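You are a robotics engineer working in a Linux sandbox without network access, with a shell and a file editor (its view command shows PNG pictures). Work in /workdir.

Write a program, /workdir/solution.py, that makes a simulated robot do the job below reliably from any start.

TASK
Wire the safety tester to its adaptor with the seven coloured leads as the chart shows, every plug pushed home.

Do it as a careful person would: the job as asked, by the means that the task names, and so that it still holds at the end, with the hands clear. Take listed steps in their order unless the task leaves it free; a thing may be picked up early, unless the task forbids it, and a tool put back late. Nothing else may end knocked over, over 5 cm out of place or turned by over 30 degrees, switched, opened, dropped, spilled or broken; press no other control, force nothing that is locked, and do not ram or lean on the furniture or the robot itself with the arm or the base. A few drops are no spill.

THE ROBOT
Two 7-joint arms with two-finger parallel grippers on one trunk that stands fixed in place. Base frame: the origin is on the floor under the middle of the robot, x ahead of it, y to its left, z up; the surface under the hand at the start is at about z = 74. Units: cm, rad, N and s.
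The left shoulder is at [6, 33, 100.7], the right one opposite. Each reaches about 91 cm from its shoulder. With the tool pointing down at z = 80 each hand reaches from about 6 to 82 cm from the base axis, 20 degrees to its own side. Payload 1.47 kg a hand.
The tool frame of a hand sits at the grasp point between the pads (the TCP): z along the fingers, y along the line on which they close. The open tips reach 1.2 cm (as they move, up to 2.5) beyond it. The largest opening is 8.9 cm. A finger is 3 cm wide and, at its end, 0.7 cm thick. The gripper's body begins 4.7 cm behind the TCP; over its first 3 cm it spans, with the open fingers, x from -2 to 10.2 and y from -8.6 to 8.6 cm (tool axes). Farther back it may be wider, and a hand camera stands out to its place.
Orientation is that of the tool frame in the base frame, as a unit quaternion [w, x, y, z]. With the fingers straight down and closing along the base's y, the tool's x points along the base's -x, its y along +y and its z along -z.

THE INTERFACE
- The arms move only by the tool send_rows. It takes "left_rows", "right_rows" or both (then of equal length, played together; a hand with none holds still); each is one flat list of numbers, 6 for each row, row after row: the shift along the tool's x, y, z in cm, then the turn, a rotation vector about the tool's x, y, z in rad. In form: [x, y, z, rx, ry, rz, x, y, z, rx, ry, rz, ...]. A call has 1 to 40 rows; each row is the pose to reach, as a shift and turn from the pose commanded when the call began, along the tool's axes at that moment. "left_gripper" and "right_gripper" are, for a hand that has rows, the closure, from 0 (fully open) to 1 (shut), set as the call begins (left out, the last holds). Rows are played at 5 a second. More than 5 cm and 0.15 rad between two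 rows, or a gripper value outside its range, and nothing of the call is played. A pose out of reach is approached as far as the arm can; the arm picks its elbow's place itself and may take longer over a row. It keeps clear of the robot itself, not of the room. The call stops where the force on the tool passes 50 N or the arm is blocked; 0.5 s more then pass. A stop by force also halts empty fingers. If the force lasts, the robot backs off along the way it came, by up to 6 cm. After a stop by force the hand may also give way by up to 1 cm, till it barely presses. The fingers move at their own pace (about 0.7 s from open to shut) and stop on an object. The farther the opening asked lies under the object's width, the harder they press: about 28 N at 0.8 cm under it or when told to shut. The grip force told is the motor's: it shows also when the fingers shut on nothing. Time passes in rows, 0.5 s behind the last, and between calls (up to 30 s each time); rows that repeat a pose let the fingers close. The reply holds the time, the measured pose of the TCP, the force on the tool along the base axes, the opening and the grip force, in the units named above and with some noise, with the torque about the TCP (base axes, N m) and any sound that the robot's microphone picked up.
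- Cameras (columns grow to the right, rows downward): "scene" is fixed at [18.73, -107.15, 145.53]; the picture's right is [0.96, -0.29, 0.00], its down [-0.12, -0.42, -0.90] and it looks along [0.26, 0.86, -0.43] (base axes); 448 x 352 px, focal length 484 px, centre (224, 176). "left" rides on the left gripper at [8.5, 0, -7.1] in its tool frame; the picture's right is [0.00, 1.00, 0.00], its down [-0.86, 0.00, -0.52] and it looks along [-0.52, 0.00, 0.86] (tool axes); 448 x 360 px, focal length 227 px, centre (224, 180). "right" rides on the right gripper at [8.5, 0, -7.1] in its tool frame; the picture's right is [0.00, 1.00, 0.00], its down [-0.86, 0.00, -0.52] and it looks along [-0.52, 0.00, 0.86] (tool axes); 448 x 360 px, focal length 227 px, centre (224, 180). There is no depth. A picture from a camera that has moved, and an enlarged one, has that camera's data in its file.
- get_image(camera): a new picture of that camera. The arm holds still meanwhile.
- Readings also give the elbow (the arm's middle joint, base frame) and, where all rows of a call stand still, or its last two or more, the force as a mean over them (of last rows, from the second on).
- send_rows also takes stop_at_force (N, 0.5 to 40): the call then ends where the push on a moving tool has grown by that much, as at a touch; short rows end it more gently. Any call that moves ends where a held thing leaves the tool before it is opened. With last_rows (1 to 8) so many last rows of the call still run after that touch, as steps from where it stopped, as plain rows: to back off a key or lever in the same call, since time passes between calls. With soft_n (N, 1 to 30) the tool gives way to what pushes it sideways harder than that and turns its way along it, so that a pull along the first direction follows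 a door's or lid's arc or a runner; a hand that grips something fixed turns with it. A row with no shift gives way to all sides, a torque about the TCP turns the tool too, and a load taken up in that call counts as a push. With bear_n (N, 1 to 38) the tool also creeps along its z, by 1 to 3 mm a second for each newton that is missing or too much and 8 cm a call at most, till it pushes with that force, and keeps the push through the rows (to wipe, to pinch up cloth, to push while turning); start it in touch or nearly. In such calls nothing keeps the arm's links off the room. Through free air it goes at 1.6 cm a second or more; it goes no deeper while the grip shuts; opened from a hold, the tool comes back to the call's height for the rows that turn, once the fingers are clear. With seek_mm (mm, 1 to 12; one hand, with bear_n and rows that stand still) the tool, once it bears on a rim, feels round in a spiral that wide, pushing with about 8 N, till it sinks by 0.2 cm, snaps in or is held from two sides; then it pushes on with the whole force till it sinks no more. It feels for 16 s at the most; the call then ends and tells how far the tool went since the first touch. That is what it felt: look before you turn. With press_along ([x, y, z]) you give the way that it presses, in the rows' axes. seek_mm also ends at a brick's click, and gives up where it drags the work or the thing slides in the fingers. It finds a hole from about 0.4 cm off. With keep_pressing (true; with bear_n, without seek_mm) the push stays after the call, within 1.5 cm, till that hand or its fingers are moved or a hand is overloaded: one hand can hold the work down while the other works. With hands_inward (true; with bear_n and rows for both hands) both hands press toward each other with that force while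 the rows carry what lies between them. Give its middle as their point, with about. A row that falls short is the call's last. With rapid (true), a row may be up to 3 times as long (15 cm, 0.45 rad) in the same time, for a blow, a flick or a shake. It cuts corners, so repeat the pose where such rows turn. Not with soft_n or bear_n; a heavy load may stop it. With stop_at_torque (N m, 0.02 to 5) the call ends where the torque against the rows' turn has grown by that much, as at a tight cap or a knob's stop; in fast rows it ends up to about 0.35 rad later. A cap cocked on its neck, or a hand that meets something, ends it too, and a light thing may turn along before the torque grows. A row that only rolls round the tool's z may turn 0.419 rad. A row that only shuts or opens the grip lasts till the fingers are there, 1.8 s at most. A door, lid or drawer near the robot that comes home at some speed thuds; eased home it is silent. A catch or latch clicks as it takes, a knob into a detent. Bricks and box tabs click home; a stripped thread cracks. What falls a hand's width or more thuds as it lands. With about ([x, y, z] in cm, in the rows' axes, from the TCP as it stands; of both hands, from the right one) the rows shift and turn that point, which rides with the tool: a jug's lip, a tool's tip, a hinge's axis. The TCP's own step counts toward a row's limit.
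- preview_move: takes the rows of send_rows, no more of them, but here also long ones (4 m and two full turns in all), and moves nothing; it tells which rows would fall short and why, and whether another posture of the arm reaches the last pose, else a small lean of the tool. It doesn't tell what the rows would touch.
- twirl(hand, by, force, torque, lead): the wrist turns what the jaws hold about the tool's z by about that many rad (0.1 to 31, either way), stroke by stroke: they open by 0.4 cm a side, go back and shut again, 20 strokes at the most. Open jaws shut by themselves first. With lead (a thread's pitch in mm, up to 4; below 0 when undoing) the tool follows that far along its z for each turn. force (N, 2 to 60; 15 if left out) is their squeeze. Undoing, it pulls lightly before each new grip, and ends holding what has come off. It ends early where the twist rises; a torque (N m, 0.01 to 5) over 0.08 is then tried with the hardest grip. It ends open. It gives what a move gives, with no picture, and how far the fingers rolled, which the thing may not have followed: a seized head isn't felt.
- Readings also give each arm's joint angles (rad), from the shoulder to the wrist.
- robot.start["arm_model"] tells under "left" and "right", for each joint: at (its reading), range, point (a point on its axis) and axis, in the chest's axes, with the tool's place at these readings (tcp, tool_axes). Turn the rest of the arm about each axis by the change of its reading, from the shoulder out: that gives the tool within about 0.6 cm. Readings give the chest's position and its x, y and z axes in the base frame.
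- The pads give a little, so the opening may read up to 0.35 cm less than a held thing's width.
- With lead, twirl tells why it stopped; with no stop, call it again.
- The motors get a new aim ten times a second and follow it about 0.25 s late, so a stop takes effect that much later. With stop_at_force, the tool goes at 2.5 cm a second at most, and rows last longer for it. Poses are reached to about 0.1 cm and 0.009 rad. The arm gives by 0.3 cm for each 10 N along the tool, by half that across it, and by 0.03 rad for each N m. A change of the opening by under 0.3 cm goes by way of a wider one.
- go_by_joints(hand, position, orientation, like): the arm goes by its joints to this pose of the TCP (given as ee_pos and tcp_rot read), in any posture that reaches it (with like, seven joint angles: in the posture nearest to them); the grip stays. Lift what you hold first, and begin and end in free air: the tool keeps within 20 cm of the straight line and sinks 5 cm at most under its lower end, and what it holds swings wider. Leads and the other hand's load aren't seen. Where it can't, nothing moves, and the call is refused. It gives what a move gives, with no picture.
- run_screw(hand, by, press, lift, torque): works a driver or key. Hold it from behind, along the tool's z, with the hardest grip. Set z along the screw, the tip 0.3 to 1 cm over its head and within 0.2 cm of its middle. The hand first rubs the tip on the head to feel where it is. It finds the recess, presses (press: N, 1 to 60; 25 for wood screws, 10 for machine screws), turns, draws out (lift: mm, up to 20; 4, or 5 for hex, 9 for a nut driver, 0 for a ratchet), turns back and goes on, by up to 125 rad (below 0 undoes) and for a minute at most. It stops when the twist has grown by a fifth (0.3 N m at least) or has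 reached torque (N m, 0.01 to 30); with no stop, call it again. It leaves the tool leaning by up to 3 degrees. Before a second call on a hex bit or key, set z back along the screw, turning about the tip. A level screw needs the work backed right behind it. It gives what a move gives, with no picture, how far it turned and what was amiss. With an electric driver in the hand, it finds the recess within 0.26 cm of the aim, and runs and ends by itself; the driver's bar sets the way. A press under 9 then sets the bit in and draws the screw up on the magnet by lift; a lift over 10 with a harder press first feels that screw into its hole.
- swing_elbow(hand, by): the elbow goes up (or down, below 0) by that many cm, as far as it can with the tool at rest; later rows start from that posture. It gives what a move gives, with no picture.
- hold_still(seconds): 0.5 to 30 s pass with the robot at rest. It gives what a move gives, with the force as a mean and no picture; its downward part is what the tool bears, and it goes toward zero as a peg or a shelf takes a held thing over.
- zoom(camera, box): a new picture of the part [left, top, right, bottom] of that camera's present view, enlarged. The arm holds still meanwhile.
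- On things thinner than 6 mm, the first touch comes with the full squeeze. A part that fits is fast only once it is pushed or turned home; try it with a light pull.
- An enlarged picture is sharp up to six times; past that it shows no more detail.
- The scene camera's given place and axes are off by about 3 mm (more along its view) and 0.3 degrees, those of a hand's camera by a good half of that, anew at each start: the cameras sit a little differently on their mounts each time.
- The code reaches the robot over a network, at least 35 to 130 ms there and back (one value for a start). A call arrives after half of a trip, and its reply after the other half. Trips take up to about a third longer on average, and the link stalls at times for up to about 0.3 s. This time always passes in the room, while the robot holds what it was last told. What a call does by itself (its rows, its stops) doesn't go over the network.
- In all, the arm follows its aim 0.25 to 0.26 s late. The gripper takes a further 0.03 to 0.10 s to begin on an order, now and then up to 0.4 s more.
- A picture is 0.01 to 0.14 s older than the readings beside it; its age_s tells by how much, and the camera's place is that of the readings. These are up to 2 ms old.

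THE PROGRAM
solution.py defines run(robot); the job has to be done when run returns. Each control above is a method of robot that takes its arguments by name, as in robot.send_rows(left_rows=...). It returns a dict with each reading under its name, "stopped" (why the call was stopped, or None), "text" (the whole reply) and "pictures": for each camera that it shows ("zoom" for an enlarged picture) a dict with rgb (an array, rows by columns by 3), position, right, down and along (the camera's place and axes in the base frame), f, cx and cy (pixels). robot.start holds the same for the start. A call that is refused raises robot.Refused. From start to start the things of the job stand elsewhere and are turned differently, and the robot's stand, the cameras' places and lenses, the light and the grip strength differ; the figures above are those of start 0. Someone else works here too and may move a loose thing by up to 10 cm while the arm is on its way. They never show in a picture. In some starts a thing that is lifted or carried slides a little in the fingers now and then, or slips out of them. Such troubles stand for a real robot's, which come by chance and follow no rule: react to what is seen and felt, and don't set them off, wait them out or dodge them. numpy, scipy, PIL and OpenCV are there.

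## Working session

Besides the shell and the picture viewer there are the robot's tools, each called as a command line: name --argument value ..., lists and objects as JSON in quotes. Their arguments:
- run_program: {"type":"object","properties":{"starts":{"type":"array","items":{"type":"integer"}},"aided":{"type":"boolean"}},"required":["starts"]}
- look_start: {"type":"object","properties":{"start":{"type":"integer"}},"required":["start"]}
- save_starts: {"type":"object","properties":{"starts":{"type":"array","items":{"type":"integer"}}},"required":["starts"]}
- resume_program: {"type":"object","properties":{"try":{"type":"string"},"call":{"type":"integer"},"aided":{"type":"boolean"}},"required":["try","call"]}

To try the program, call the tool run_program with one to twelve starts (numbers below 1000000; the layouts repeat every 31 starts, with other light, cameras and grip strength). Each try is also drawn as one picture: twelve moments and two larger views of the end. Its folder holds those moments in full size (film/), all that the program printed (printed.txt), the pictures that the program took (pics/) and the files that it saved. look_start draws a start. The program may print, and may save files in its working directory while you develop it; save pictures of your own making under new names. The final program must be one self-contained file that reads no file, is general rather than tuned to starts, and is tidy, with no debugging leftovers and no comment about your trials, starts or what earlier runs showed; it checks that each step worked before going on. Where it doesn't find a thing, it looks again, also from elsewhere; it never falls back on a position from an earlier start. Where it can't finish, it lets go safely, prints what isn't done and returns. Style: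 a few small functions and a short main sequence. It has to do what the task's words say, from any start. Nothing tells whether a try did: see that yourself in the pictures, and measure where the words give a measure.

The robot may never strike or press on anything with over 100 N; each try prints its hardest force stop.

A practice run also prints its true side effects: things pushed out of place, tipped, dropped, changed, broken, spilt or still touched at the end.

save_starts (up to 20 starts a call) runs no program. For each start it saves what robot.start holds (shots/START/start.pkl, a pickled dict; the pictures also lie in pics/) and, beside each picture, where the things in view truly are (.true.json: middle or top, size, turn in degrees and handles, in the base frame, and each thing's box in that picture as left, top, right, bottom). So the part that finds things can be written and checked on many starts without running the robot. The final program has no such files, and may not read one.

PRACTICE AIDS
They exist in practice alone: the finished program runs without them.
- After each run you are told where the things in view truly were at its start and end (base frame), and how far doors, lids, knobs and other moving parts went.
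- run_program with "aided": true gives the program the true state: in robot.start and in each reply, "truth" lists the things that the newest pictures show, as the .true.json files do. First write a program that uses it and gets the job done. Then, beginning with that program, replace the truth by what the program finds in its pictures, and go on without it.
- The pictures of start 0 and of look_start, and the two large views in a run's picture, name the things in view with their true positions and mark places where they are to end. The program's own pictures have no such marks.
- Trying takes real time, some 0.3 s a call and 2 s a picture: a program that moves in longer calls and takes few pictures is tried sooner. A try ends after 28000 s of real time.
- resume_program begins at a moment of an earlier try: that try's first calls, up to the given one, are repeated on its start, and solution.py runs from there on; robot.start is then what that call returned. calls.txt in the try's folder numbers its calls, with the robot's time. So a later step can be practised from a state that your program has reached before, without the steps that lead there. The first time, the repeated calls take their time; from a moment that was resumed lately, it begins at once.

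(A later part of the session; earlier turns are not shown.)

View /workdir/tmp/a.png

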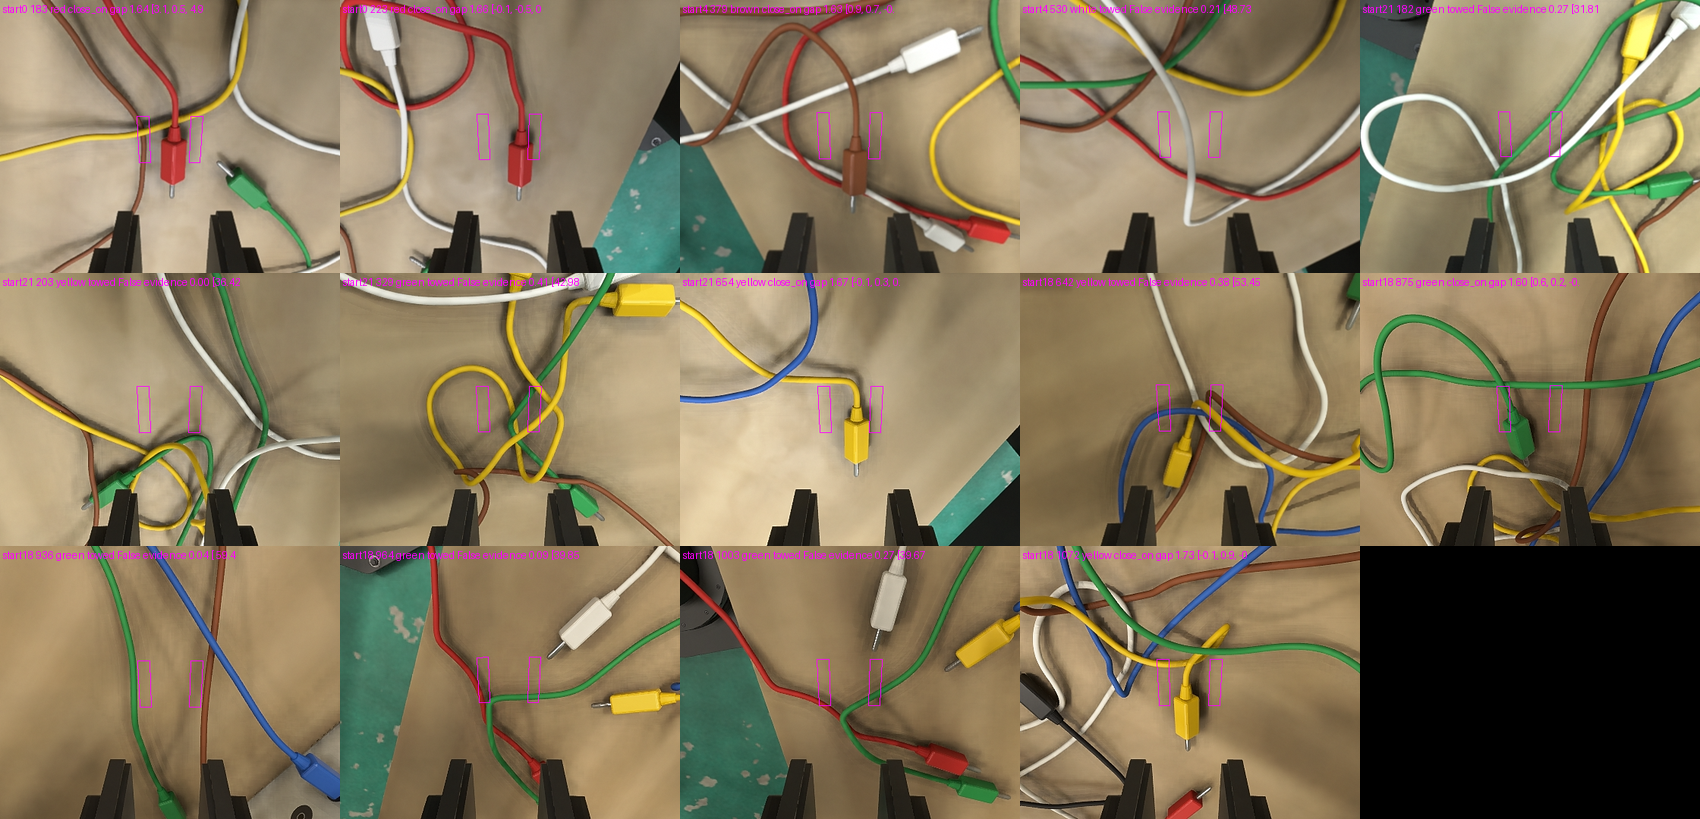

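```bash
cd /workdir && wc -l src/* && cat src/10_head.py src/20_see.py
```

```text
   95 src/10_head.py
  327 src/20_see.py
  197 src/30_move.py
  160 src/40_plan.py
  262 src/50_job.py
 1041 total
"""Wires the safety tester to its adaptor with the seven leads.

Lead by lead, the plugs that its cable would bury are first laid aside. Then both its plugs are
found with the hand cameras, carried over and pushed in until they snap home. A plug that no one
hand can take all the way is passed on over the bench, a hemmed-in one is drawn into the open.
Lengths are in cm and angles in rad; a hand's pose is (x, y, z, yaw, lean).
"""
from collections import Counter
from contextlib import suppress
from functools import cached_property

import cv2
import numpy as np
from scipy.ndimage import map_coordinates, maximum_filter
from scipy.optimize import least_squares
from scipy.sparse.csgraph import breadth_first_order, minimum_spanning_tree
from scipy.spatial import KDTree
from scipy.spatial.transform import Rotation

# The chart: each lead's socket on the tester (L N PE HV RET TA TB) and on the adaptor (1 to 7).
TESTER = ("L", "N", "PE", "HV", "RET", "TA", "TB")
CHART = {"brown": ("L", 3), "blue": ("N", 1), "green": ("PE", 5), "red": ("HV", 2),
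         "black": ("RET", 7), "yellow": ("TA", 4), "white": ("TB", 6)}
HANDS = ("left", "right")
SIDE = {"left": 1, "right": -1}
OTHER = {"left": "right", "right": "left"}

# The boxes.
BENCH_Z = 74.0
SOCKET_PITCH, SOCKET_RISE, ROW_OFFSET = 2.8, 4.5, 12.0
SOCKET_Z = BENCH_Z + SOCKET_RISE
BOX_NAME = {"left": "tester", "right": "adaptor"}
BOX_HEIGHT = {"left": 12.2, "right": 9.0}
BOX_HALF_WIDTH, BOX_DEPTH = 11.3, 17.0

# A plug, measured from the middle of its body.
BODY_HALF, PIN = 1.38, 1.5
PLUG_Z, CABLE_Z = BENCH_Z + 0.6, BENCH_Z + 0.25

# The lead colours and bare metal, as log ratios of red, green and blue to the bench's wood.
TINTS = {"brown": (-0.13, -0.47, -0.57), "blue": (-1.02, -0.32, 0.54), "green": (-0.87, 0.13, -0.20),
         "red": (0.22, -0.79, -0.61), "black": (-0.95, -0.82, -0.58), "yellow": (0.30, 0.27, -0.68),
         "white": (0.30, 0.42, 0.66), "grey": (-0.22, -0.12, 0.06)}
MAY_LOOK_GREY = ("black", "white")

# The gripper.
FULL_OPENING, FINGER_REACH = 8.9, 2.5
WORK_GAP, RELEASE_GAP, WIDE_GAP = 2.4, 2.0, 6.0
BODY_WIDTH, CABLE_WIDTH = (1.0, 1.35), (0.1, 0.55)
GRIP_BACK = 1.3
PICK_Z = BENCH_Z + FINGER_REACH + 0.4
PINCH_Z = BENCH_Z + FINGER_REACH + 0.12
HOVER_Z, CLEAR_Z = BENCH_Z + 12.5, BENCH_Z + 17

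# Forces in N: one that ends a guarded move before a plug can pop out, and two that seat a plug.
GENTLE, FIRM, HARD = 5, 17, 22

# How far apart a lead's plugs may be before one drags the other, and the length of its cable.
SLACK, CABLE = 39.0, 43.0

# The arms, with the tool pointing down.
SHOULDER, NEAREST = (6.0, 33.0), 24.0
EASY_TURN, MOST_TURN, MOST_SKEW = 0.15, 4.5, 0.3
EASY_POSTURE = [0.35, -0.6, 0.25, 2.2, 0.1, 1.5, -2.6]


def heading(yaw):
    return np.array([np.cos(yaw), np.sin(yaw), 0.0])


def turned(yaw, pitch=0.0):
    """Axes that point along yaw, raised at the front by pitch."""
    c, s, p, q = np.cos(yaw), np.sin(yaw), np.cos(pitch), np.sin(pitch)
    return np.array([[c * p, -s, -c * q], [s * p, c, -s * q], [q, 0.0, p]])


def wrap(angle):
    return (angle + np.pi) % (2 * np.pi) - np.pi


def lattice(xs, ys, zs):
    return np.stack(np.meshgrid(xs, ys, zs, indexing="ij"), -1).astype(float)


def corners(xs, ys, zs):
    return lattice(xs, ys, zs).reshape(-1, 3)


def span(low, high, step):
    return np.linspace(low, high, round((high - low) / step) + 1)


def apart(a, b):
    return np.linalg.norm((np.asarray(a) - b)[..., :2], axis=-1)



# ---------------------------------------------------------------- pictures

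class View:
    """A hand camera's picture, with the part that the fingers and the boxes leave free."""

    def __init__(self, picture, pose, gap, boxes=()):
        self.rgb = np.asarray(picture["rgb"], np.float32)
        self.origin = np.array(picture["position"], float)
        self.axes = np.array([picture[k] for k in ("right", "down", "along")], float)
        self.focal = picture["f"]
        self.centre = np.array([picture["cx"], picture["cy"]]) - 0.5
        self.clear = np.ones(self.rgb.shape[:2], np.float32)
        for part in finger_parts(gap):
            self.hide(self.clear, pose[:3] + part @ turned(pose[3], pose[4]).T)
        self.open = self.clear.copy()
        for part in (part for box in boxes for part in box.parts()):
            self.hide(self.open, part)
        self.inset = cv2.distanceTransform(np.pad(self.open, 1).astype(np.uint8), cv2.DIST_L2, 3)[1:-1, 1:-1]

    def project(self, points):
        local = (np.asarray(points, float) - self.origin) @ self.axes.T
        return self.centre + self.focal * local[..., :2] / np.maximum(local[..., 2:], 1.0)

    def hide(self, mask, points):
        cv2.fillConvexPoly(mask, cv2.convexHull(np.round(self.project(points)).astype(np.int32)), 0)

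    def sample(self, image, points):
        u, v = np.moveaxis(self.project(points), -1, 0)
        return map_coordinates(image, [v, u], order=1)

    def sharpness(self, points):
        """Pixels to a cm at these points; less near the rim of the free part, 0 beyond it."""
        return np.minimum(self.focal / np.linalg.norm(points - self.origin, axis=-1), self.sample(self.inset, points) / 3)

    @cached_property
    def shares(self):
        return classify(self.rgb, self.open > 0, self.focal / 20)


def finger_parts(gap):
    """Convex parts of both fingers and their linkage, in the axes of turned()."""
    parts = [corners((-2.2, 2.0), (-12, 12), (3.6, 5.0))]
    for side in (1, -1):
        across = side * (gap / 2 + np.array([-0.2, 0.95, 1.45, 2.2, 4.2]))
        parts += [corners((-1.65, 1.65), across[[0, 1]], (-2.65, 2.0)),
                  corners((-1.6, 1.6), across[[0, 2]], (-0.9, 2.0)),
                  np.vstack([corners((-1.9, 1.9), across[[0, 3]], (0.4,)),
                             corners((-2.0, 2.0), across[[0, 4]], (4.0,))])]
    return parts


def chroma(logs):
    return np.stack([logs[0] - logs[1], logs[2] - logs[1]])


def wood_colour(logs, usable, reach):
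    """The colour that bare wood has around each pixel."""
    hue = chroma(logs)
    woody = usable & (np.abs(hue[0] - 0.15) < 0.15) & (np.abs(hue[1] + 0.28) < 0.17) & (logs[1] > 3.9)
    if woody.sum() > 100:
        woody &= np.linalg.norm(hue - np.median(hue[:, woody], 1)[:, None, None], axis=0) < 0.08

    def blurred(image):
        small = cv2.resize(image, None, fx=0.25, fy=0.25, interpolation=cv2.INTER_AREA)
        return cv2.resize(cv2.GaussianBlur(small, (0, 0), reach / 4), image.shape[::-1]) + 0.01 * image.mean()

    weight = woody.astype(np.float32) + 1e-6
    return np.stack([blurred(plane * weight) / blurred(weight) for plane in logs])


def classify(rgb, usable, reach):
    """How much of each pixel is each tint, judged against the wood to cancel light and colour cast."""
    logs = np.moveaxis(np.log(cv2.GaussianBlur(rgb, (0, 0), 0.6) + 4), -1, 0).copy()
    wood = wood_colour(logs, usable, reach)
    shares = {name: 0.0 for name in (*TINTS, "wood")}
    for name, part in [("wood", 1.0)] + [(name, part) for name in TINTS for part in (1.0, 0.5)]:
        tint = np.log(1 - part + part * np.exp(TINTS.get(name, (0, 0, 0)))).astype(np.float32)
        miss = logs - np.minimum(wood + tint[:, None, None], np.float32(np.log(259)))
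        light = miss.mean(0)
        shade = {"wood": 0.3, "white": 0.22, "grey": 0.2}.get(name, 0.4)
        spread = float(0.05 + 0.14 * np.linalg.norm(chroma(tint)) + 0.13 * tint.mean() ** 2)
        cost = np.maximum(-light / shade, light / 0.2) ** 2 + (chroma(miss) ** 2).sum(0) / spread ** 2
        odds = part ** 2 * (1 + cost / 12) ** -8
        shares[name] += odds * part
        shares["wood"] += odds * (1 - part)
    total = sum(shares.values())
    shares = {name: value / total for name, value in shares.items()}
    return {**shares, "leads": sum(shares[colour] for colour in CHART)}


# ---------------------------------------------------------------- the boxes

class Box:
    """The tester or the adaptor, given by the middle and the yaw of its row of sockets."""

    def __init__(self, side, middle, yaw=0.0):
        self.side, self.middle, self.yaw = side, np.array(middle, float), yaw
        self.filled = set()

    def place(self, local):
        return self.middle + np.asarray(local, float) @ turned(self.yaw).T

    def sockets(self):
        return self.place(corners(0, SOCKET_PITCH * np.arange(3, -4, -1), 0))

    def socket(self, colour):
        name, number = CHART[colour]
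        return self.sockets()[TESTER.index(name) if self.side == "left" else number - 1]

    def plug(self, colour):
        """A lead's plug as it sits when it is home."""
        return Plug(colour, self.socket(colour) - BODY_HALF * heading(self.yaw), self.yaw)

    def parts(self):
        """Convex outlines of the case and of the plugs in it."""
        half, top = BOX_HALF_WIDTH + 0.3, BOX_HEIGHT[self.side] + 0.3 - SOCKET_RISE
        case = self.place(corners((-0.3, BOX_DEPTH), (-half, half), (-SOCKET_RISE, top)))
        return [case] + [self.plug(colour).place(1.6 * BODY_SHAPE) for colour in self.filled]

    def distance(self, points):
        local = (points - self.middle) @ turned(self.yaw)
        beyond = np.stack([np.abs(local[..., 0] - BOX_DEPTH / 2) - BOX_DEPTH / 2,
                           np.abs(local[..., 1]) - BOX_HALF_WIDTH,
                           local[..., 2] + SOCKET_RISE - BOX_HEIGHT[self.side]], -1)
        return np.linalg.norm(np.maximum(beyond, 0), axis=-1)


def spot_boxes(views):
    """Rough places of both boxes: where fourteen dark discs stand in line on a light panel."""
    grid = lattice(span(44, 82, 0.25), span(-48, 52, 0.2), SOCKET_Z)[:, :, 0]
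    discs, seen = 0.0, 1e-3
    for view in views:
        light = np.log(view.rgb.mean(-1) + 10)
        inside = np.max([view.sample(light, grid + (0, *at))
                         for at in ((0.5, 0), (-0.5, 0), (0, 0.5), (0, -0.5))], 0)
        around = np.min([view.sample(light, grid + (0, *at)) for at in ((1.4, 0), (-1.4, 0), (0, -1.3))], 0)
        free = view.sample(view.clear, grid)
        discs, seen = discs + free * np.clip(around - inside, -0.1, 0.6), seen + free
    steps = [round((SIDE[side] * ROW_OFFSET + k * SOCKET_PITCH) / 0.2) for side in SIDE for k in range(-3, 4)]
    score = np.mean([np.roll(discs / seen, -step, 1) for step in steps], 0)
    i, j = np.unravel_index(score.argmax(), score.shape)
    if score[i, j] < 0.15:
        return None
    return {side: Box(side, grid[i, j] + (0, SIDE[side] * ROW_OFFSET, 0)) for side in SIDE}


def measure_box(view, box):
    """Fits the row of sockets to a close picture; None if the picture doesn't bear it out."""
    grey = view.rgb.mean(-1)
    patch = corners(0, *[span(-1.2, 1.2, 0.04)] * 2) @ turned(box.yaw).T
    pixels = []
    for socket in box.sockets():
        for _ in range(6):
            level = view.sample(grey, socket + patch)
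            dark, light = np.percentile(level, (10, 80))
            weight = np.clip((0.7 * light + 0.3 * dark - level) / (0.4 * (light - dark) + 1), 0, 1)
            weight *= np.linalg.norm(patch, axis=1) < 0.92
            socket = socket + weight @ patch / (weight.sum() + 1e-6)
        pixels.append(view.project(socket))
    fit = least_squares(lambda p: (view.project(Box(box.side, p[:3], p[3]).sockets()) - pixels).ravel(),
                        [*box.middle, box.yaw])
    error = np.abs(fit.fun).max() * np.linalg.norm(box.middle - view.origin) / view.focal
    if error > 0.12 or np.linalg.norm(fit.x[:3] - box.middle) > 1.5:
        return None
    return Box(box.side, (*fit.x[:2], SOCKET_Z), fit.x[3])


# ---------------------------------------------------------------- the leads

class Plug:
    """The middle of a plug's body, the way its pin points and how well a picture bore that out."""

    def __init__(self, colour, at, yaw, match=0.0):
        self.colour, self.at, self.yaw, self.match = colour, np.array(at, float), wrap(yaw), match

    def place(self, local):
        return self.at + np.asarray(local, float) @ turned(self.yaw).T


def cone(start, end, first, last):
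    ring = np.array([(0, np.cos(a), np.sin(a)) for a in np.arange(8) * np.pi / 4])
    return np.vstack([ring * first + (start, 0, 0), ring * last + (end, 0, 0)])


BODY_SHAPE = corners((-BODY_HALF, BODY_HALF), (-0.58, 0.58), (-0.55, 0.55))
TAIL_SHAPE = (cone(-BODY_HALF, -2.15, 0.38, 0.27), cone(-2.15, -3.6, 0.19, 0.19))
PIN_SHAPE = cone(BODY_HALF, BODY_HALF + PIN, 0.18, 0.15)


class Patch:
    """A square of a picture, seen as from straight above, on which a plug's outline is tried."""
    CELL, SIZE = 0.07, 160

    def __init__(self, view, at, colour):
        self.view, self.at = view, np.array(at, float)
        steps = (np.arange(self.SIZE) - self.SIZE / 2) * self.CELL
        grid = self.at + lattice(steps, steps, 0)[:, :, 0]
        seen = view.sample(view.open, grid)
        own, leads, grey = (seen * view.sample(view.shares[name], grid) for name in (colour, "leads", "grey"))
        self.body = own - (seen - leads) - 0.3 * (leads - own) + grey * (colour in MAY_LOOK_GREY)
        self.pin = 0.5 * grey - own

    def cover(self, parts, plug):
        mask = np.zeros((self.SIZE, self.SIZE), np.uint8)
        for part in parts:
            rays = plug.place(part) - self.view.origin
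            flat = self.view.origin + rays * (self.at[2] - self.view.origin[2]) / rays[:, 2:] - self.at
            cells = (flat[:, 1::-1] / self.CELL + self.SIZE / 2) * 16
            cv2.fillConvexPoly(mask, cv2.convexHull(cells.astype(np.int32)), 1, shift=4)
        return mask

    def score(self, plug):
        body = self.cover((BODY_SHAPE, *TAIL_SHAPE), plug)
        return self.body[body > 0].sum() + self.pin[self.cover([PIN_SHAPE], plug) > body].sum()

    def match(self, plug):
        """Near 1 where the body's outline is filled with the colour and its surroundings are not."""
        body = self.cover([BODY_SHAPE], plug)
        core, near, far = (cv2.erode(body, np.ones((3, 3))), *(cv2.dilate(body, np.ones((n, n))) for n in (7, 21)))
        return self.body[core > 0].mean() - np.maximum(self.body[far > near], 0).mean()


def climb(score, start, steps):
    """Pattern search for the highest score, with the steps halved three times."""
    best, value = np.array(start, float), score(start)
    for halving in range(4):
        for _ in range(8):
            before = value
            for step in np.vstack([np.diag(steps), -np.diag(steps)]) / 2 ** halving:
                tried = score(best + step)
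                if tried > value:
                    best, value = best + step, tried
            if value == before:
                break
    return value, tuple(best)


def fit_plug(view, colour, seed):
    patch = Patch(view, seed, colour)

    def posed(p):
        return Plug(colour, (p[0], p[1], seed[2]), p[2])

    def score(p):
        return patch.score(posed(p))

    rough = max((np.array([*seed[:2], yaw]) for yaw in np.arange(16) * np.pi / 8), key=score)
    plug = posed(max(climb(score, rough + (0, 0, flip), (0.3, 0.3, 0.16)) for flip in (0, np.pi))[1])
    plug.match = patch.match(plug)
    return plug


class Sight:
    """What several views show together; each point is taken from the one that shows it best."""
    CELL = 0.2

    def __init__(self, views, low, high, close=False):
        self.views, self.close, self.found = views, close, {}
        self.grid = lattice(*(span(a, b, self.CELL) for a, b in zip(low, high)), PLUG_Z)[:, :, 0]

    def best(self, points):
        """The number of the best view of each point, -1 if none shows it."""
        return np.argmax([np.full(points.shape[:-1], 1e-3)] + [view.sharpness(points) for view in self.views], 0) - 1

    def share(self, name, points, best=None):
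        best = self.best(points) if best is None else best
        shares = np.zeros(best.shape, np.float32)
        for number, view in enumerate(self.views):
            shares[best == number] = view.sample(view.shares[name], points[best == number])
        return shares

    def foreign(self, colour, points):
        return self.share("leads", points) - self.share(colour, points)

    @cached_property
    def source(self):
        return self.best(self.grid)

    def plan(self, name):
        return self.share(name, self.grid, self.source)

    @cached_property
    def bench(self):
        """The cells of the wooden top, the leads on it included; a close look shows nothing else."""
        if self.close:
            return np.ones(self.source.shape, np.uint8)
        wood = cv2.morphologyEx((self.plan("wood") > 0.6).astype(np.uint8), cv2.MORPH_OPEN, np.ones((15, 15)))
        if wood.any():
            cv2.fillConvexPoly(wood, cv2.convexHull(cv2.findNonZero(wood)), 1)
        return wood

    @cached_property
    def margin(self):
        """How far each cell lies inside the bench's edge."""
        return cv2.distanceTransform(np.pad(self.bench, 1), cv2.DIST_L2, 3)[1:-1, 1:-1] * self.CELL

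    def margin_at(self, at):
        return map_coordinates(self.margin, ((at[:2] - self.grid[0, 0, :2]) / self.CELL)[:, None], order=0)[0]

    def plugs(self, colour):
        """The plugs of a colour that lie on the bench, the best match first."""
        if colour in self.found:
            return self.found[colour]
        tint = cv2.GaussianBlur(self.plan(colour) * self.bench, (0, 0), 2.4)
        seeds = np.argwhere((tint == maximum_filter(tint, 9)) & (tint > 0.45))
        seeds = sorted(map(tuple, seeds), key=lambda seed: -tint[seed])[:6]
        fits = [fit_plug(self.views[max(self.source[seed], 0)], colour, self.grid[seed]) for seed in seeds]
        found = self.found[colour] = []
        for plug in sorted(fits, key=lambda plug: -plug.match):
            if plug.match > 0.35 and all(apart(plug.at, other.at) > 1.15 for other in found):
                found.append(plug)
        return found

    def far_end(self, colour, start):
        """Where a cable, traced from near a point across its gaps, ends: as a plug that points on."""
        cable = cv2.blur(self.plan(colour) * self.bench, (3, 3))[::3, ::3] > 0.25
        points = self.grid[::3, ::3][cable][:2000]
        points = points[(apart(points[:, None], points) < 2).sum(1) > 3]
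        if len(points) < 8:
            return None
        gaps = apart(points[:, None], points)
        tree = minimum_spanning_tree(np.where(gaps < 15, gaps, 0))
        last = breadth_first_order(tree, apart(points, start).argmin(), directed=False)[0][-1]
        way = points[last] - points[gaps[last] < 4].mean(0)
        return Plug(colour, points[last], np.arctan2(way[1], way[0]))
```

```bash
cd /workdir && cat src/30_move.py
```

```text
# ---------------------------------------------------------------- moving

def bearing(hand, at):
    """The way from a hand's shoulder to a point, and how far that is on the level."""
    dx, dy = at[0] - SHOULDER[0], at[1] - SIDE[hand] * SHOULDER[1]
    return np.arctan2(dy, dx), np.hypot(dx, dy)


def reach(z):
    """How far from its shoulder a hand gets at a height without quite stretching the arm."""
    return 7.6 + np.sqrt(63 ** 2 - (z - 76) ** 2)


def wrist_turn(hand, pose):
    """How far a pose turns the wrist from near its stop; it has a whole turn's way from there."""
    return wrap(SIDE[hand] * (pose[3] - bearing(hand, pose)[0]) - 2) + 2


def reaches(hand, pose):
    return NEAREST < bearing(hand, pose)[1] < reach(pose[2]) and 0 < wrist_turn(hand, pose) < MOST_TURN


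def pose_at(at, yaw=0.0, lean=0.0):
    return np.array([*at, yaw, lean], float)


def shifted(pose, ahead=0.0, left=0.0, up=0.0):
    return pose_at(pose[:3] + turned(pose[3]) @ (ahead, left, up), *pose[3:])


def at_height(pose, z):
    return shifted(pose, up=z - pose[2])


def eased(hand, pose):
    """A pose, turned outward as far as it takes to keep the wrist off its stop."""
    return pose + (0, 0, 0, SIDE[hand] * max(EASY_TURN - wrist_turn(hand, pose), 0), 0)


def glide(hand, start, end, count):
    """So many poses on a straight way, with the wrist turning evenly and the hand kept within reach."""
    poses = np.linspace(start, end, count)
    for pose, turn in zip(poses, np.linspace(wrist_turn(hand, start), wrist_turn(hand, end), count)):
        way, far = bearing(hand, pose)
        pose[:4] = *pose[:3] - max(far - reach(pose[2]), 0) * heading(way), way + SIDE[hand] * turn
    return poses


def tool_axes(pose):
    return turned(pose[3], pose[4]) * (-1, 1, -1)


class Arms:
    """Moves the hands through poses and keeps the last readings."""

    def __init__(self, robot):
        self.robot, self.reading = robot, robot.start
        self.aim, self.goal = {}, {}
        self.wary = False       # while set, every move ends at a light pull
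        self.strained = False   # set when a plug was heard to pop out or a move was stopped by force
        self.resume()

    def ask(self, control, **arguments):
        reply = getattr(self.robot, control)(**arguments)
        self.strained |= "pop" in reply["text"] or "limit" in (reply.get("stopped") or "")
        return reply

    def frame(self, hand):
        w, x, y, z = self.reading[f"{hand}_tcp_rot"]
        return np.array(self.reading[f"{hand}_ee_pos"]), Rotation.from_quat([x, y, z, w]).as_matrix()

    def pose(self, hand):
        at, axes = self.frame(hand)
        pose = pose_at(at, np.arctan2(-axes[0, 1], axes[1, 1]), np.arcsin(-axes[2, 0]))
        pose[3] = bearing(hand, at)[0] + SIDE[hand] * wrist_turn(hand, pose)
        return pose

    def gap(self, hand):
        return self.reading[f"{hand}_finger_gap"]

    def holds(self, hand):
        return 0.1 < self.gap(hand) < 1.7

    def resume(self, hands=HANDS):
        """Goes on from where the hands are, as the robot does after a stop."""
        for hand in hands:
            self.aim[hand], self.goal[hand] = self.frame(hand), self.pose(hand)

    def mend_posture(self, poses):
        """Takes an arm that is wound up or has its elbow out to a pose in free air, in an easy posture."""
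        for hand, pose in poses.items():
            joints = self.reading[f"{hand}_joint angles"]
            if (abs(joints[0] - EASY_POSTURE[0]) > 0.55 or joints[6] > 0) and self.goal[hand][2] > HOVER_Z:
                x, y, z, w = Rotation.from_matrix(tool_axes(pose)).as_quat().tolist()
                with suppress(self.robot.Refused):
                    self.reading = self.ask("go_by_joints", hand=hand, position=pose[:3].tolist(),
                                            orientation=[w, x, y, z], like=EASY_POSTURE)
                self.resume([hand])

    def steps(self, hand, waypoints, step):
        poses = [self.goal[hand]]
        for pose in waypoints:
            for count in range(2, 200):
                part = glide(hand, poses[-1], pose, count)[1:]
                strides = np.diff([poses[-1], *part], axis=0) / (step, step, step, 0.13, 0.13)
                if max(np.linalg.norm(kind, axis=1).max() for kind in np.split(strides, [3], 1)) <= 1:
                    break
            poses += list(part)
        return poses[1:]

    def send(self, poses, gap, options):
        """One call with a row for each pose; False if it was cut short."""
        call = options or ({"stop_at_force": GENTLE} if self.wary else {})
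        for hand, path in poses.items():
            at, axes = self.aim[hand]
            call = {**call, f"{hand}_rows": [float(value) for pose in path for value in (
                *axes.T @ (pose[:3] - at), *Rotation.from_matrix(axes.T @ tool_axes(pose)).as_rotvec())]}
            if gap is not None:
                call[f"{hand}_gripper"] = 1 - gap / FULL_OPENING
        self.reading = self.ask("send_rows", **call)
        for hand, path in poses.items():
            self.aim[hand], self.goal[hand] = (path[-1][:3], tool_axes(path[-1])), path[-1]
        short = [hand for hand in poses if self.reading["stopped"] or "bear_n" in options
                 or np.linalg.norm((self.pose(hand) - self.goal[hand]) * (1, 1, 1, 10, 10)) > 1.5]
        self.resume(short)
        return not short

    def move_both(self, waypoints, gap=None, step=4.5, **options):
        paths = {hand: self.steps(hand, poses, step) for hand, poses in waypoints.items()}
        count = max(map(len, paths.values()))
        paths = {hand: path + path[-1:] * (count - len(path)) for hand, path in paths.items()}
        return all(self.send({hand: path[i:i + 23] for hand, path in paths.items()}, gap, options)
                   for i in range(0, count, 23))

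    def move(self, hand, *waypoints, **options):
        return self.move_both({hand: waypoints}, **options)

    def approach(self, hand, *waypoints, **options):
        """Moves one hand while the other makes room for it."""
        other = OTHER[hand]
        aside, paths = self.raised(other), {hand: waypoints}
        room = max(SIDE[other] * pose[1] for pose in waypoints) + 30
        if SIDE[other] * aside[1] < room:
            paths[other] = [eased(other, pose_at((aside[0], SIDE[other] * room, aside[2]), 0, aside[4]))]
        return self.move_both(paths, **options)

    def raised(self, hand):
        return at_height(self.goal[hand], max(self.goal[hand][2], CLEAR_Z))

    def trim(self, hand, pose):
        """Takes out what the arm's friction left of the way to a pose."""
        miss = np.array(pose[:3]) - self.pose(hand)[:3]
        if np.abs(miss).max() > 0.12:
            self.move(hand, self.goal[hand] + (*miss, 0, 0))

    def close_on(self, hand, pose):
        """Comes down on a pose and, unless something is in the way, shuts the fingers; gives their gap."""
        self.move(hand, shifted(pose, up=5), shifted(pose, up=2.5))
        self.move(hand, pose, stop_at_force=GENTLE)
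        if self.pose(hand)[2] < pose[2] + 0.35:
            self.trim(hand, pose)
            self.move(hand, self.goal[hand], gap=0)
        NOTE('close_on gap %.2f' % self.gap(hand), self.reading[f"{hand}_force"])
        return self.gap(hand)

    def push(self, hand, force, rows=8, **options):
        """Presses straight ahead with what a hand holds; true if that snapped home."""
        self.move(hand, *[self.goal[hand]] * rows, bear_n=force, press_along=[-1, 0, 0], **options)
        return "snap" in self.reading["text"]

    def let_go(self, hand, gap=WORK_GAP):
        """Opens the fingers and rises; if a cable has caught on them, goes back down and opens wide."""
        here = self.goal[hand]
        top = at_height(here, CLEAR_Z + 10 * self.wary)
        self.move(hand, here, gap=gap)
        for twist in (0, 0.8, -0.8):
            self.move(hand, shifted(here, up=2), top, stop_at_force=GENTLE)
            if not self.reading["stopped"]:
                return
            NOTE('hooked', twist)
            self.move(hand, eased(hand, shifted(here, up=3) + (0, 0, 0, twist, 0)), gap=WIDE_GAP, stop_at_force=FIRM)

    def park(self):
        """Sets down whatever a hand still holds and lifts both hands clear."""
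        for hand in filter(self.holds, HANDS):
            self.move(hand, at_height(self.goal[hand], PICK_Z), stop_at_force=GENTLE)
            self.let_go(hand)
        self.move_both({hand: [self.raised(hand), REST[hand]] for hand in HANDS})

    def look(self, hand, box, boxes=()):
        picture = self.ask("zoom", camera=hand, box=box)["pictures"]["zoom"]
        return View(picture, self.pose(hand), self.gap(hand), boxes)


REST = {hand: pose_at((42, SIDE[hand] * 20, BENCH_Z + 32)) for hand in HANDS}
```

```bash
cd /workdir && cat src/40_plan.py
```

```text
# ---------------------------------------------------------------- planning

GRIPPER_SHAPE = np.vstack([corners((-1.6, 1.6), (-2.7, 2.7), (-2.5, 0)),
                           corners((-1, 1), (-6.5, -4.5, 4.5, 6.5), 4.2),
                           corners((-3, 0, 2.3), span(-5.2, 5.2, 2.6), (4.5, 8)),
                           corners((-10.3, -7, 3.5, 5.7), (-2, 0, 2), 7.6),
                           corners((-10.3, -7), (-1.5, 1.5), 4.7)])
SOCKET_ROOM = 8.0


def fits(hand, pose, boxes):
    """Whether a hand gets to a pose on the bench without touching a box or the plugs in it."""
    shape = pose[:3] + GRIPPER_SHAPE @ turned(pose[3]).T
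    return reaches(hand, pose) and all(
        box.distance(shape).min() > 0.5 and all(apart(pose[:3], box.socket(lead)) > SOCKET_ROOM for lead in box.filled)
        for box in boxes.values())


def grip_on(plug, flip=0.0):
    """The pose that holds a plug by the rear of its body, with the fingertips over lying cables."""
    return pose_at(plug.place((-GRIP_BACK, 0, PICK_Z - PLUG_Z)), plug.yaw + flip)


def ways_to(pose, boxes):
    """The ways to put a hand on a pose, as (hand, pose, flip): if need be a little askew or turned about."""
    ways = []
    for flip in (0, np.pi):
        for hand in sorted(HANDS, key=lambda hand: bearing(hand, pose)[1]):
            near = eased(hand, pose + (0, 0, 0, flip, 0))
            if abs(near[3] - pose[3] - flip) < MOST_SKEW and fits(hand, near, boxes):
                ways.append((hand, near, flip))
    return ways


def takers(seat):
    """The hands that reach a seated plug, the nearer first."""
    hands = sorted(HANDS, key=lambda hand: bearing(hand, seat)[1])
    return hands[:1] + [hand for hand in hands[1:] if bearing(hand, seat)[1] < reach(seat[2]) - 1.5]


def covered(sight, plug):
    """Whether other cables lie across a plug."""
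    top = np.vstack([corners(span(-1.1, 1.1, 0.1), (-0.25, 0, 0.25), 0.55), corners(span(-2.8, -1.8, 0.05), 0, 0.1)])
    return (sight.foreign(plug.colour, plug.place(top)) > 0.6).mean() > 0.04


def crowded(plug, plugs):
    """Whether a fingertip that grips a plug would come down on one of the others."""
    points = [other.place((along, 0, 0)) for other in plugs if apart(other.at, plug.at) > 0.5
              for along in (-1.3, 0, 1.3, 2.4)]
    local = np.abs((np.reshape(points, (-1, 3)) - grip_on(plug)[:3]) @ turned(plug.yaw))
    return ((local[:, 0] < 2.0) & (local[:, 1] < 2.45)).any()


def clutter(sight, colour, pose):
    """The share of the bench between and under the fingers that other leads take."""
    window = corners(span(-1.8, 1.8, 0.15), span(-2, 2, 0.15), CABLE_Z - pose[2])
    return sight.foreign(colour, pose[:3] + window @ turned(pose[3]).T).mean()


def follow(sight, plug, length=24):
    """Points a cm apart on the cable that leaves a plug, each with the way back to the plug."""
    at, yaw, turns = plug.place((-2.3, 0, CABLE_Z - PLUG_Z)), plug.yaw, span(-0.6, 0.6, 0.06)
    for _ in range(length):
        rays = at - np.array([np.outer(span(0.4, 2.4, 0.2), heading(yaw + turn)) for turn in turns])
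        evidence = sight.share(plug.colour, rays).mean(1) - 0.2 * turns ** 2
        if evidence.max() < 0.1:
            return
        yaw += turns[evidence.argmax()]
        at = at - heading(yaw)
        yield at, yaw


def drape(boxes, colour):
    """Points that fill the part of the bench which a lead's cable encloses once both its plugs are in."""
    first, last = (boxes[side].socket(colour) for side in SIDE)
    sag = 0.59 * np.sqrt(CABLE ** 2 - apart(first, last) ** 2)
    t = span(0, 1, 0.025)[:, None]
    row = first + (last - first) * t * t * (3 - 2 * t)
    return np.vstack(np.linspace(row, row - (3.5 + 3 * sag * t * (1 - t)) * heading(0), 16))[:, :2]


def clearance(boxes, colours, points):
    """How far points lie outside of what these leads enclose."""
    return KDTree(np.vstack([drape(boxes, colour) for colour in colours])).query(points[..., :2])[0]


def in_the_way(boxes, colour, plug):
    """Whether another lead's plug would be hard to get at once this lead is in."""
    return plug.colour != colour and (
        clearance(boxes, [colour], plug.at) < 3.2
        or any(apart(grip_on(plug)[:3], box.socket(colour)) < SOCKET_ROOM + 0.5 for box in boxes.values()))


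class Errand:
    """A loose plug, the box that it belongs in and where its lead's other end is."""

    def __init__(self, sight, boxes, plug, side, other_end):
        self.sight, self.boxes, self.plug, self.side, self.other_end = sight, boxes, plug, side, other_end
        self.colour, self.socket = plug.colour, boxes[side].socket(plug.colour)
        self.takers = takers(grip_on(boxes[side].plug(self.colour)))
        way = self.socket - other_end
        self.ready = SIDE[side] * way[1] > -2 and apart(way, 0) < SLACK

    def direct(self, hand, flip):
        return self.ready and hand in self.takers and not flip

    def grip(self):
        """The best way to take the plug, as (hand, flip); None if there is none."""
        ways = [(hand, flip) for hand, _, flip in ways_to(grip_on(self.plug), self.boxes)]
        return min(ways, default=None, key=lambda way: self.takers.index(way[0]) if self.direct(*way) else 2)

    def open_places(self, toll=0.08):
        """Bare spots that no cable will bury, toward the socket and within the slack, the best first."""
        sight, outward = self.sight, SIDE[self.side]
        taken = cv2.blur(sight.plan("leads") - 0.5 * sight.plan(self.colour), (31, 21))[::4, ::4]
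        grid, margin = sight.grid[::4, ::4], sight.margin[::4, ::4]
        depth, y = self.socket[0] - grid[..., 0], grid[..., 1]
        lane = max(outward * self.boxes[OTHER[self.side]].socket(self.colour)[1] + 2, outward * self.other_end[1] + 4)
        neighbours = [plug.at for colour in CHART for plug in sight.plugs(colour) if plug is not self.plug]
        wants = [(3, 4.5 - clearance(self.boxes, CHART, grid)), (0.3, 9 - margin), (3, 5 - margin), (0.5, 21 - depth),
                 (2, lane - outward * y), (0.5, apart(grid, self.other_end) - SLACK + 2),
                 *((2, 6 - apart(grid, at)) for at in neighbours)]
        cost = (30 * taken + toll * apart(grid, self.plug.at) + 0.06 * np.abs(y - self.socket[1])
                + sum(weight * np.maximum(lack, 0) for weight, lack in wants))
        return grid.reshape(-1, 3)[np.argsort(cost, axis=None)[:1500]]

    def resting_pose(self, hand, flip):
        """Where a hand lays the plug down so that it can be taken to its socket from there."""
        laid = (Plug(self.colour, at, SIDE[self.side] * yaw) for at in self.open_places() for yaw in (0.7, 0.4, 0, -0.4))
        return next((grip_on(plug, flip) for plug in laid if fits(hand, grip_on(plug, flip), self.boxes)
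                     and wrist_turn(hand, grip_on(plug, flip)) > EASY_TURN
                     and any(reaches(taker, shifted(grip_on(plug), 3)) for taker in self.takers)), None)

    def pinches(self, wish):
        """Free stretches of the cable about that far behind the plug, as (hand, pose, flip, length)."""
        options = []
        for length, (at, yaw) in enumerate(follow(self.sight, self.plug), 3):
            pose = pose_at((*at[:2], PINCH_Z), yaw)
            cost = (60 * clutter(self.sight, self.colour, pose) + 0.2 * abs(length - wish)
                    + 3 * max(3 - self.sight.margin_at(at), 0))
            options += [(cost + 0.3 * way[2], *way, length) for way in ways_to(pose, self.boxes)]
        return [option[1:] for option in sorted(options, key=lambda option: option[0])]

    def tow(self, hand, pinch, flip, length):
        """The way of a hand that trails the plug to a bare spot on that length of its cable."""
        start = eased(hand, shifted(pinch, -3 * np.cos(flip), up=2.5))
        for at in self.open_places(toll=0.15):
            way = self.plug.at - at
            laid = Plug(self.colour, at, np.arctan2(way[1], way[0]))
            end = pose_at(laid.place((-length, 0, start[2] - PLUG_Z)), laid.yaw + flip)
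            if apart(way, 0) < (6 if self.plug.match else 12) or self.sight.margin_at(end) < 3:
                continue
            path = glide(hand, start, end, 6)
            if (abs(path[-1, 3] - path[0, 3]) < 2.5 and all(fits(hand, pose, self.boxes) for pose in (*path, end))
                    and ways_to(grip_on(laid), self.boxes)):
                return [start, shifted(end, up=-1)]
        return None
```

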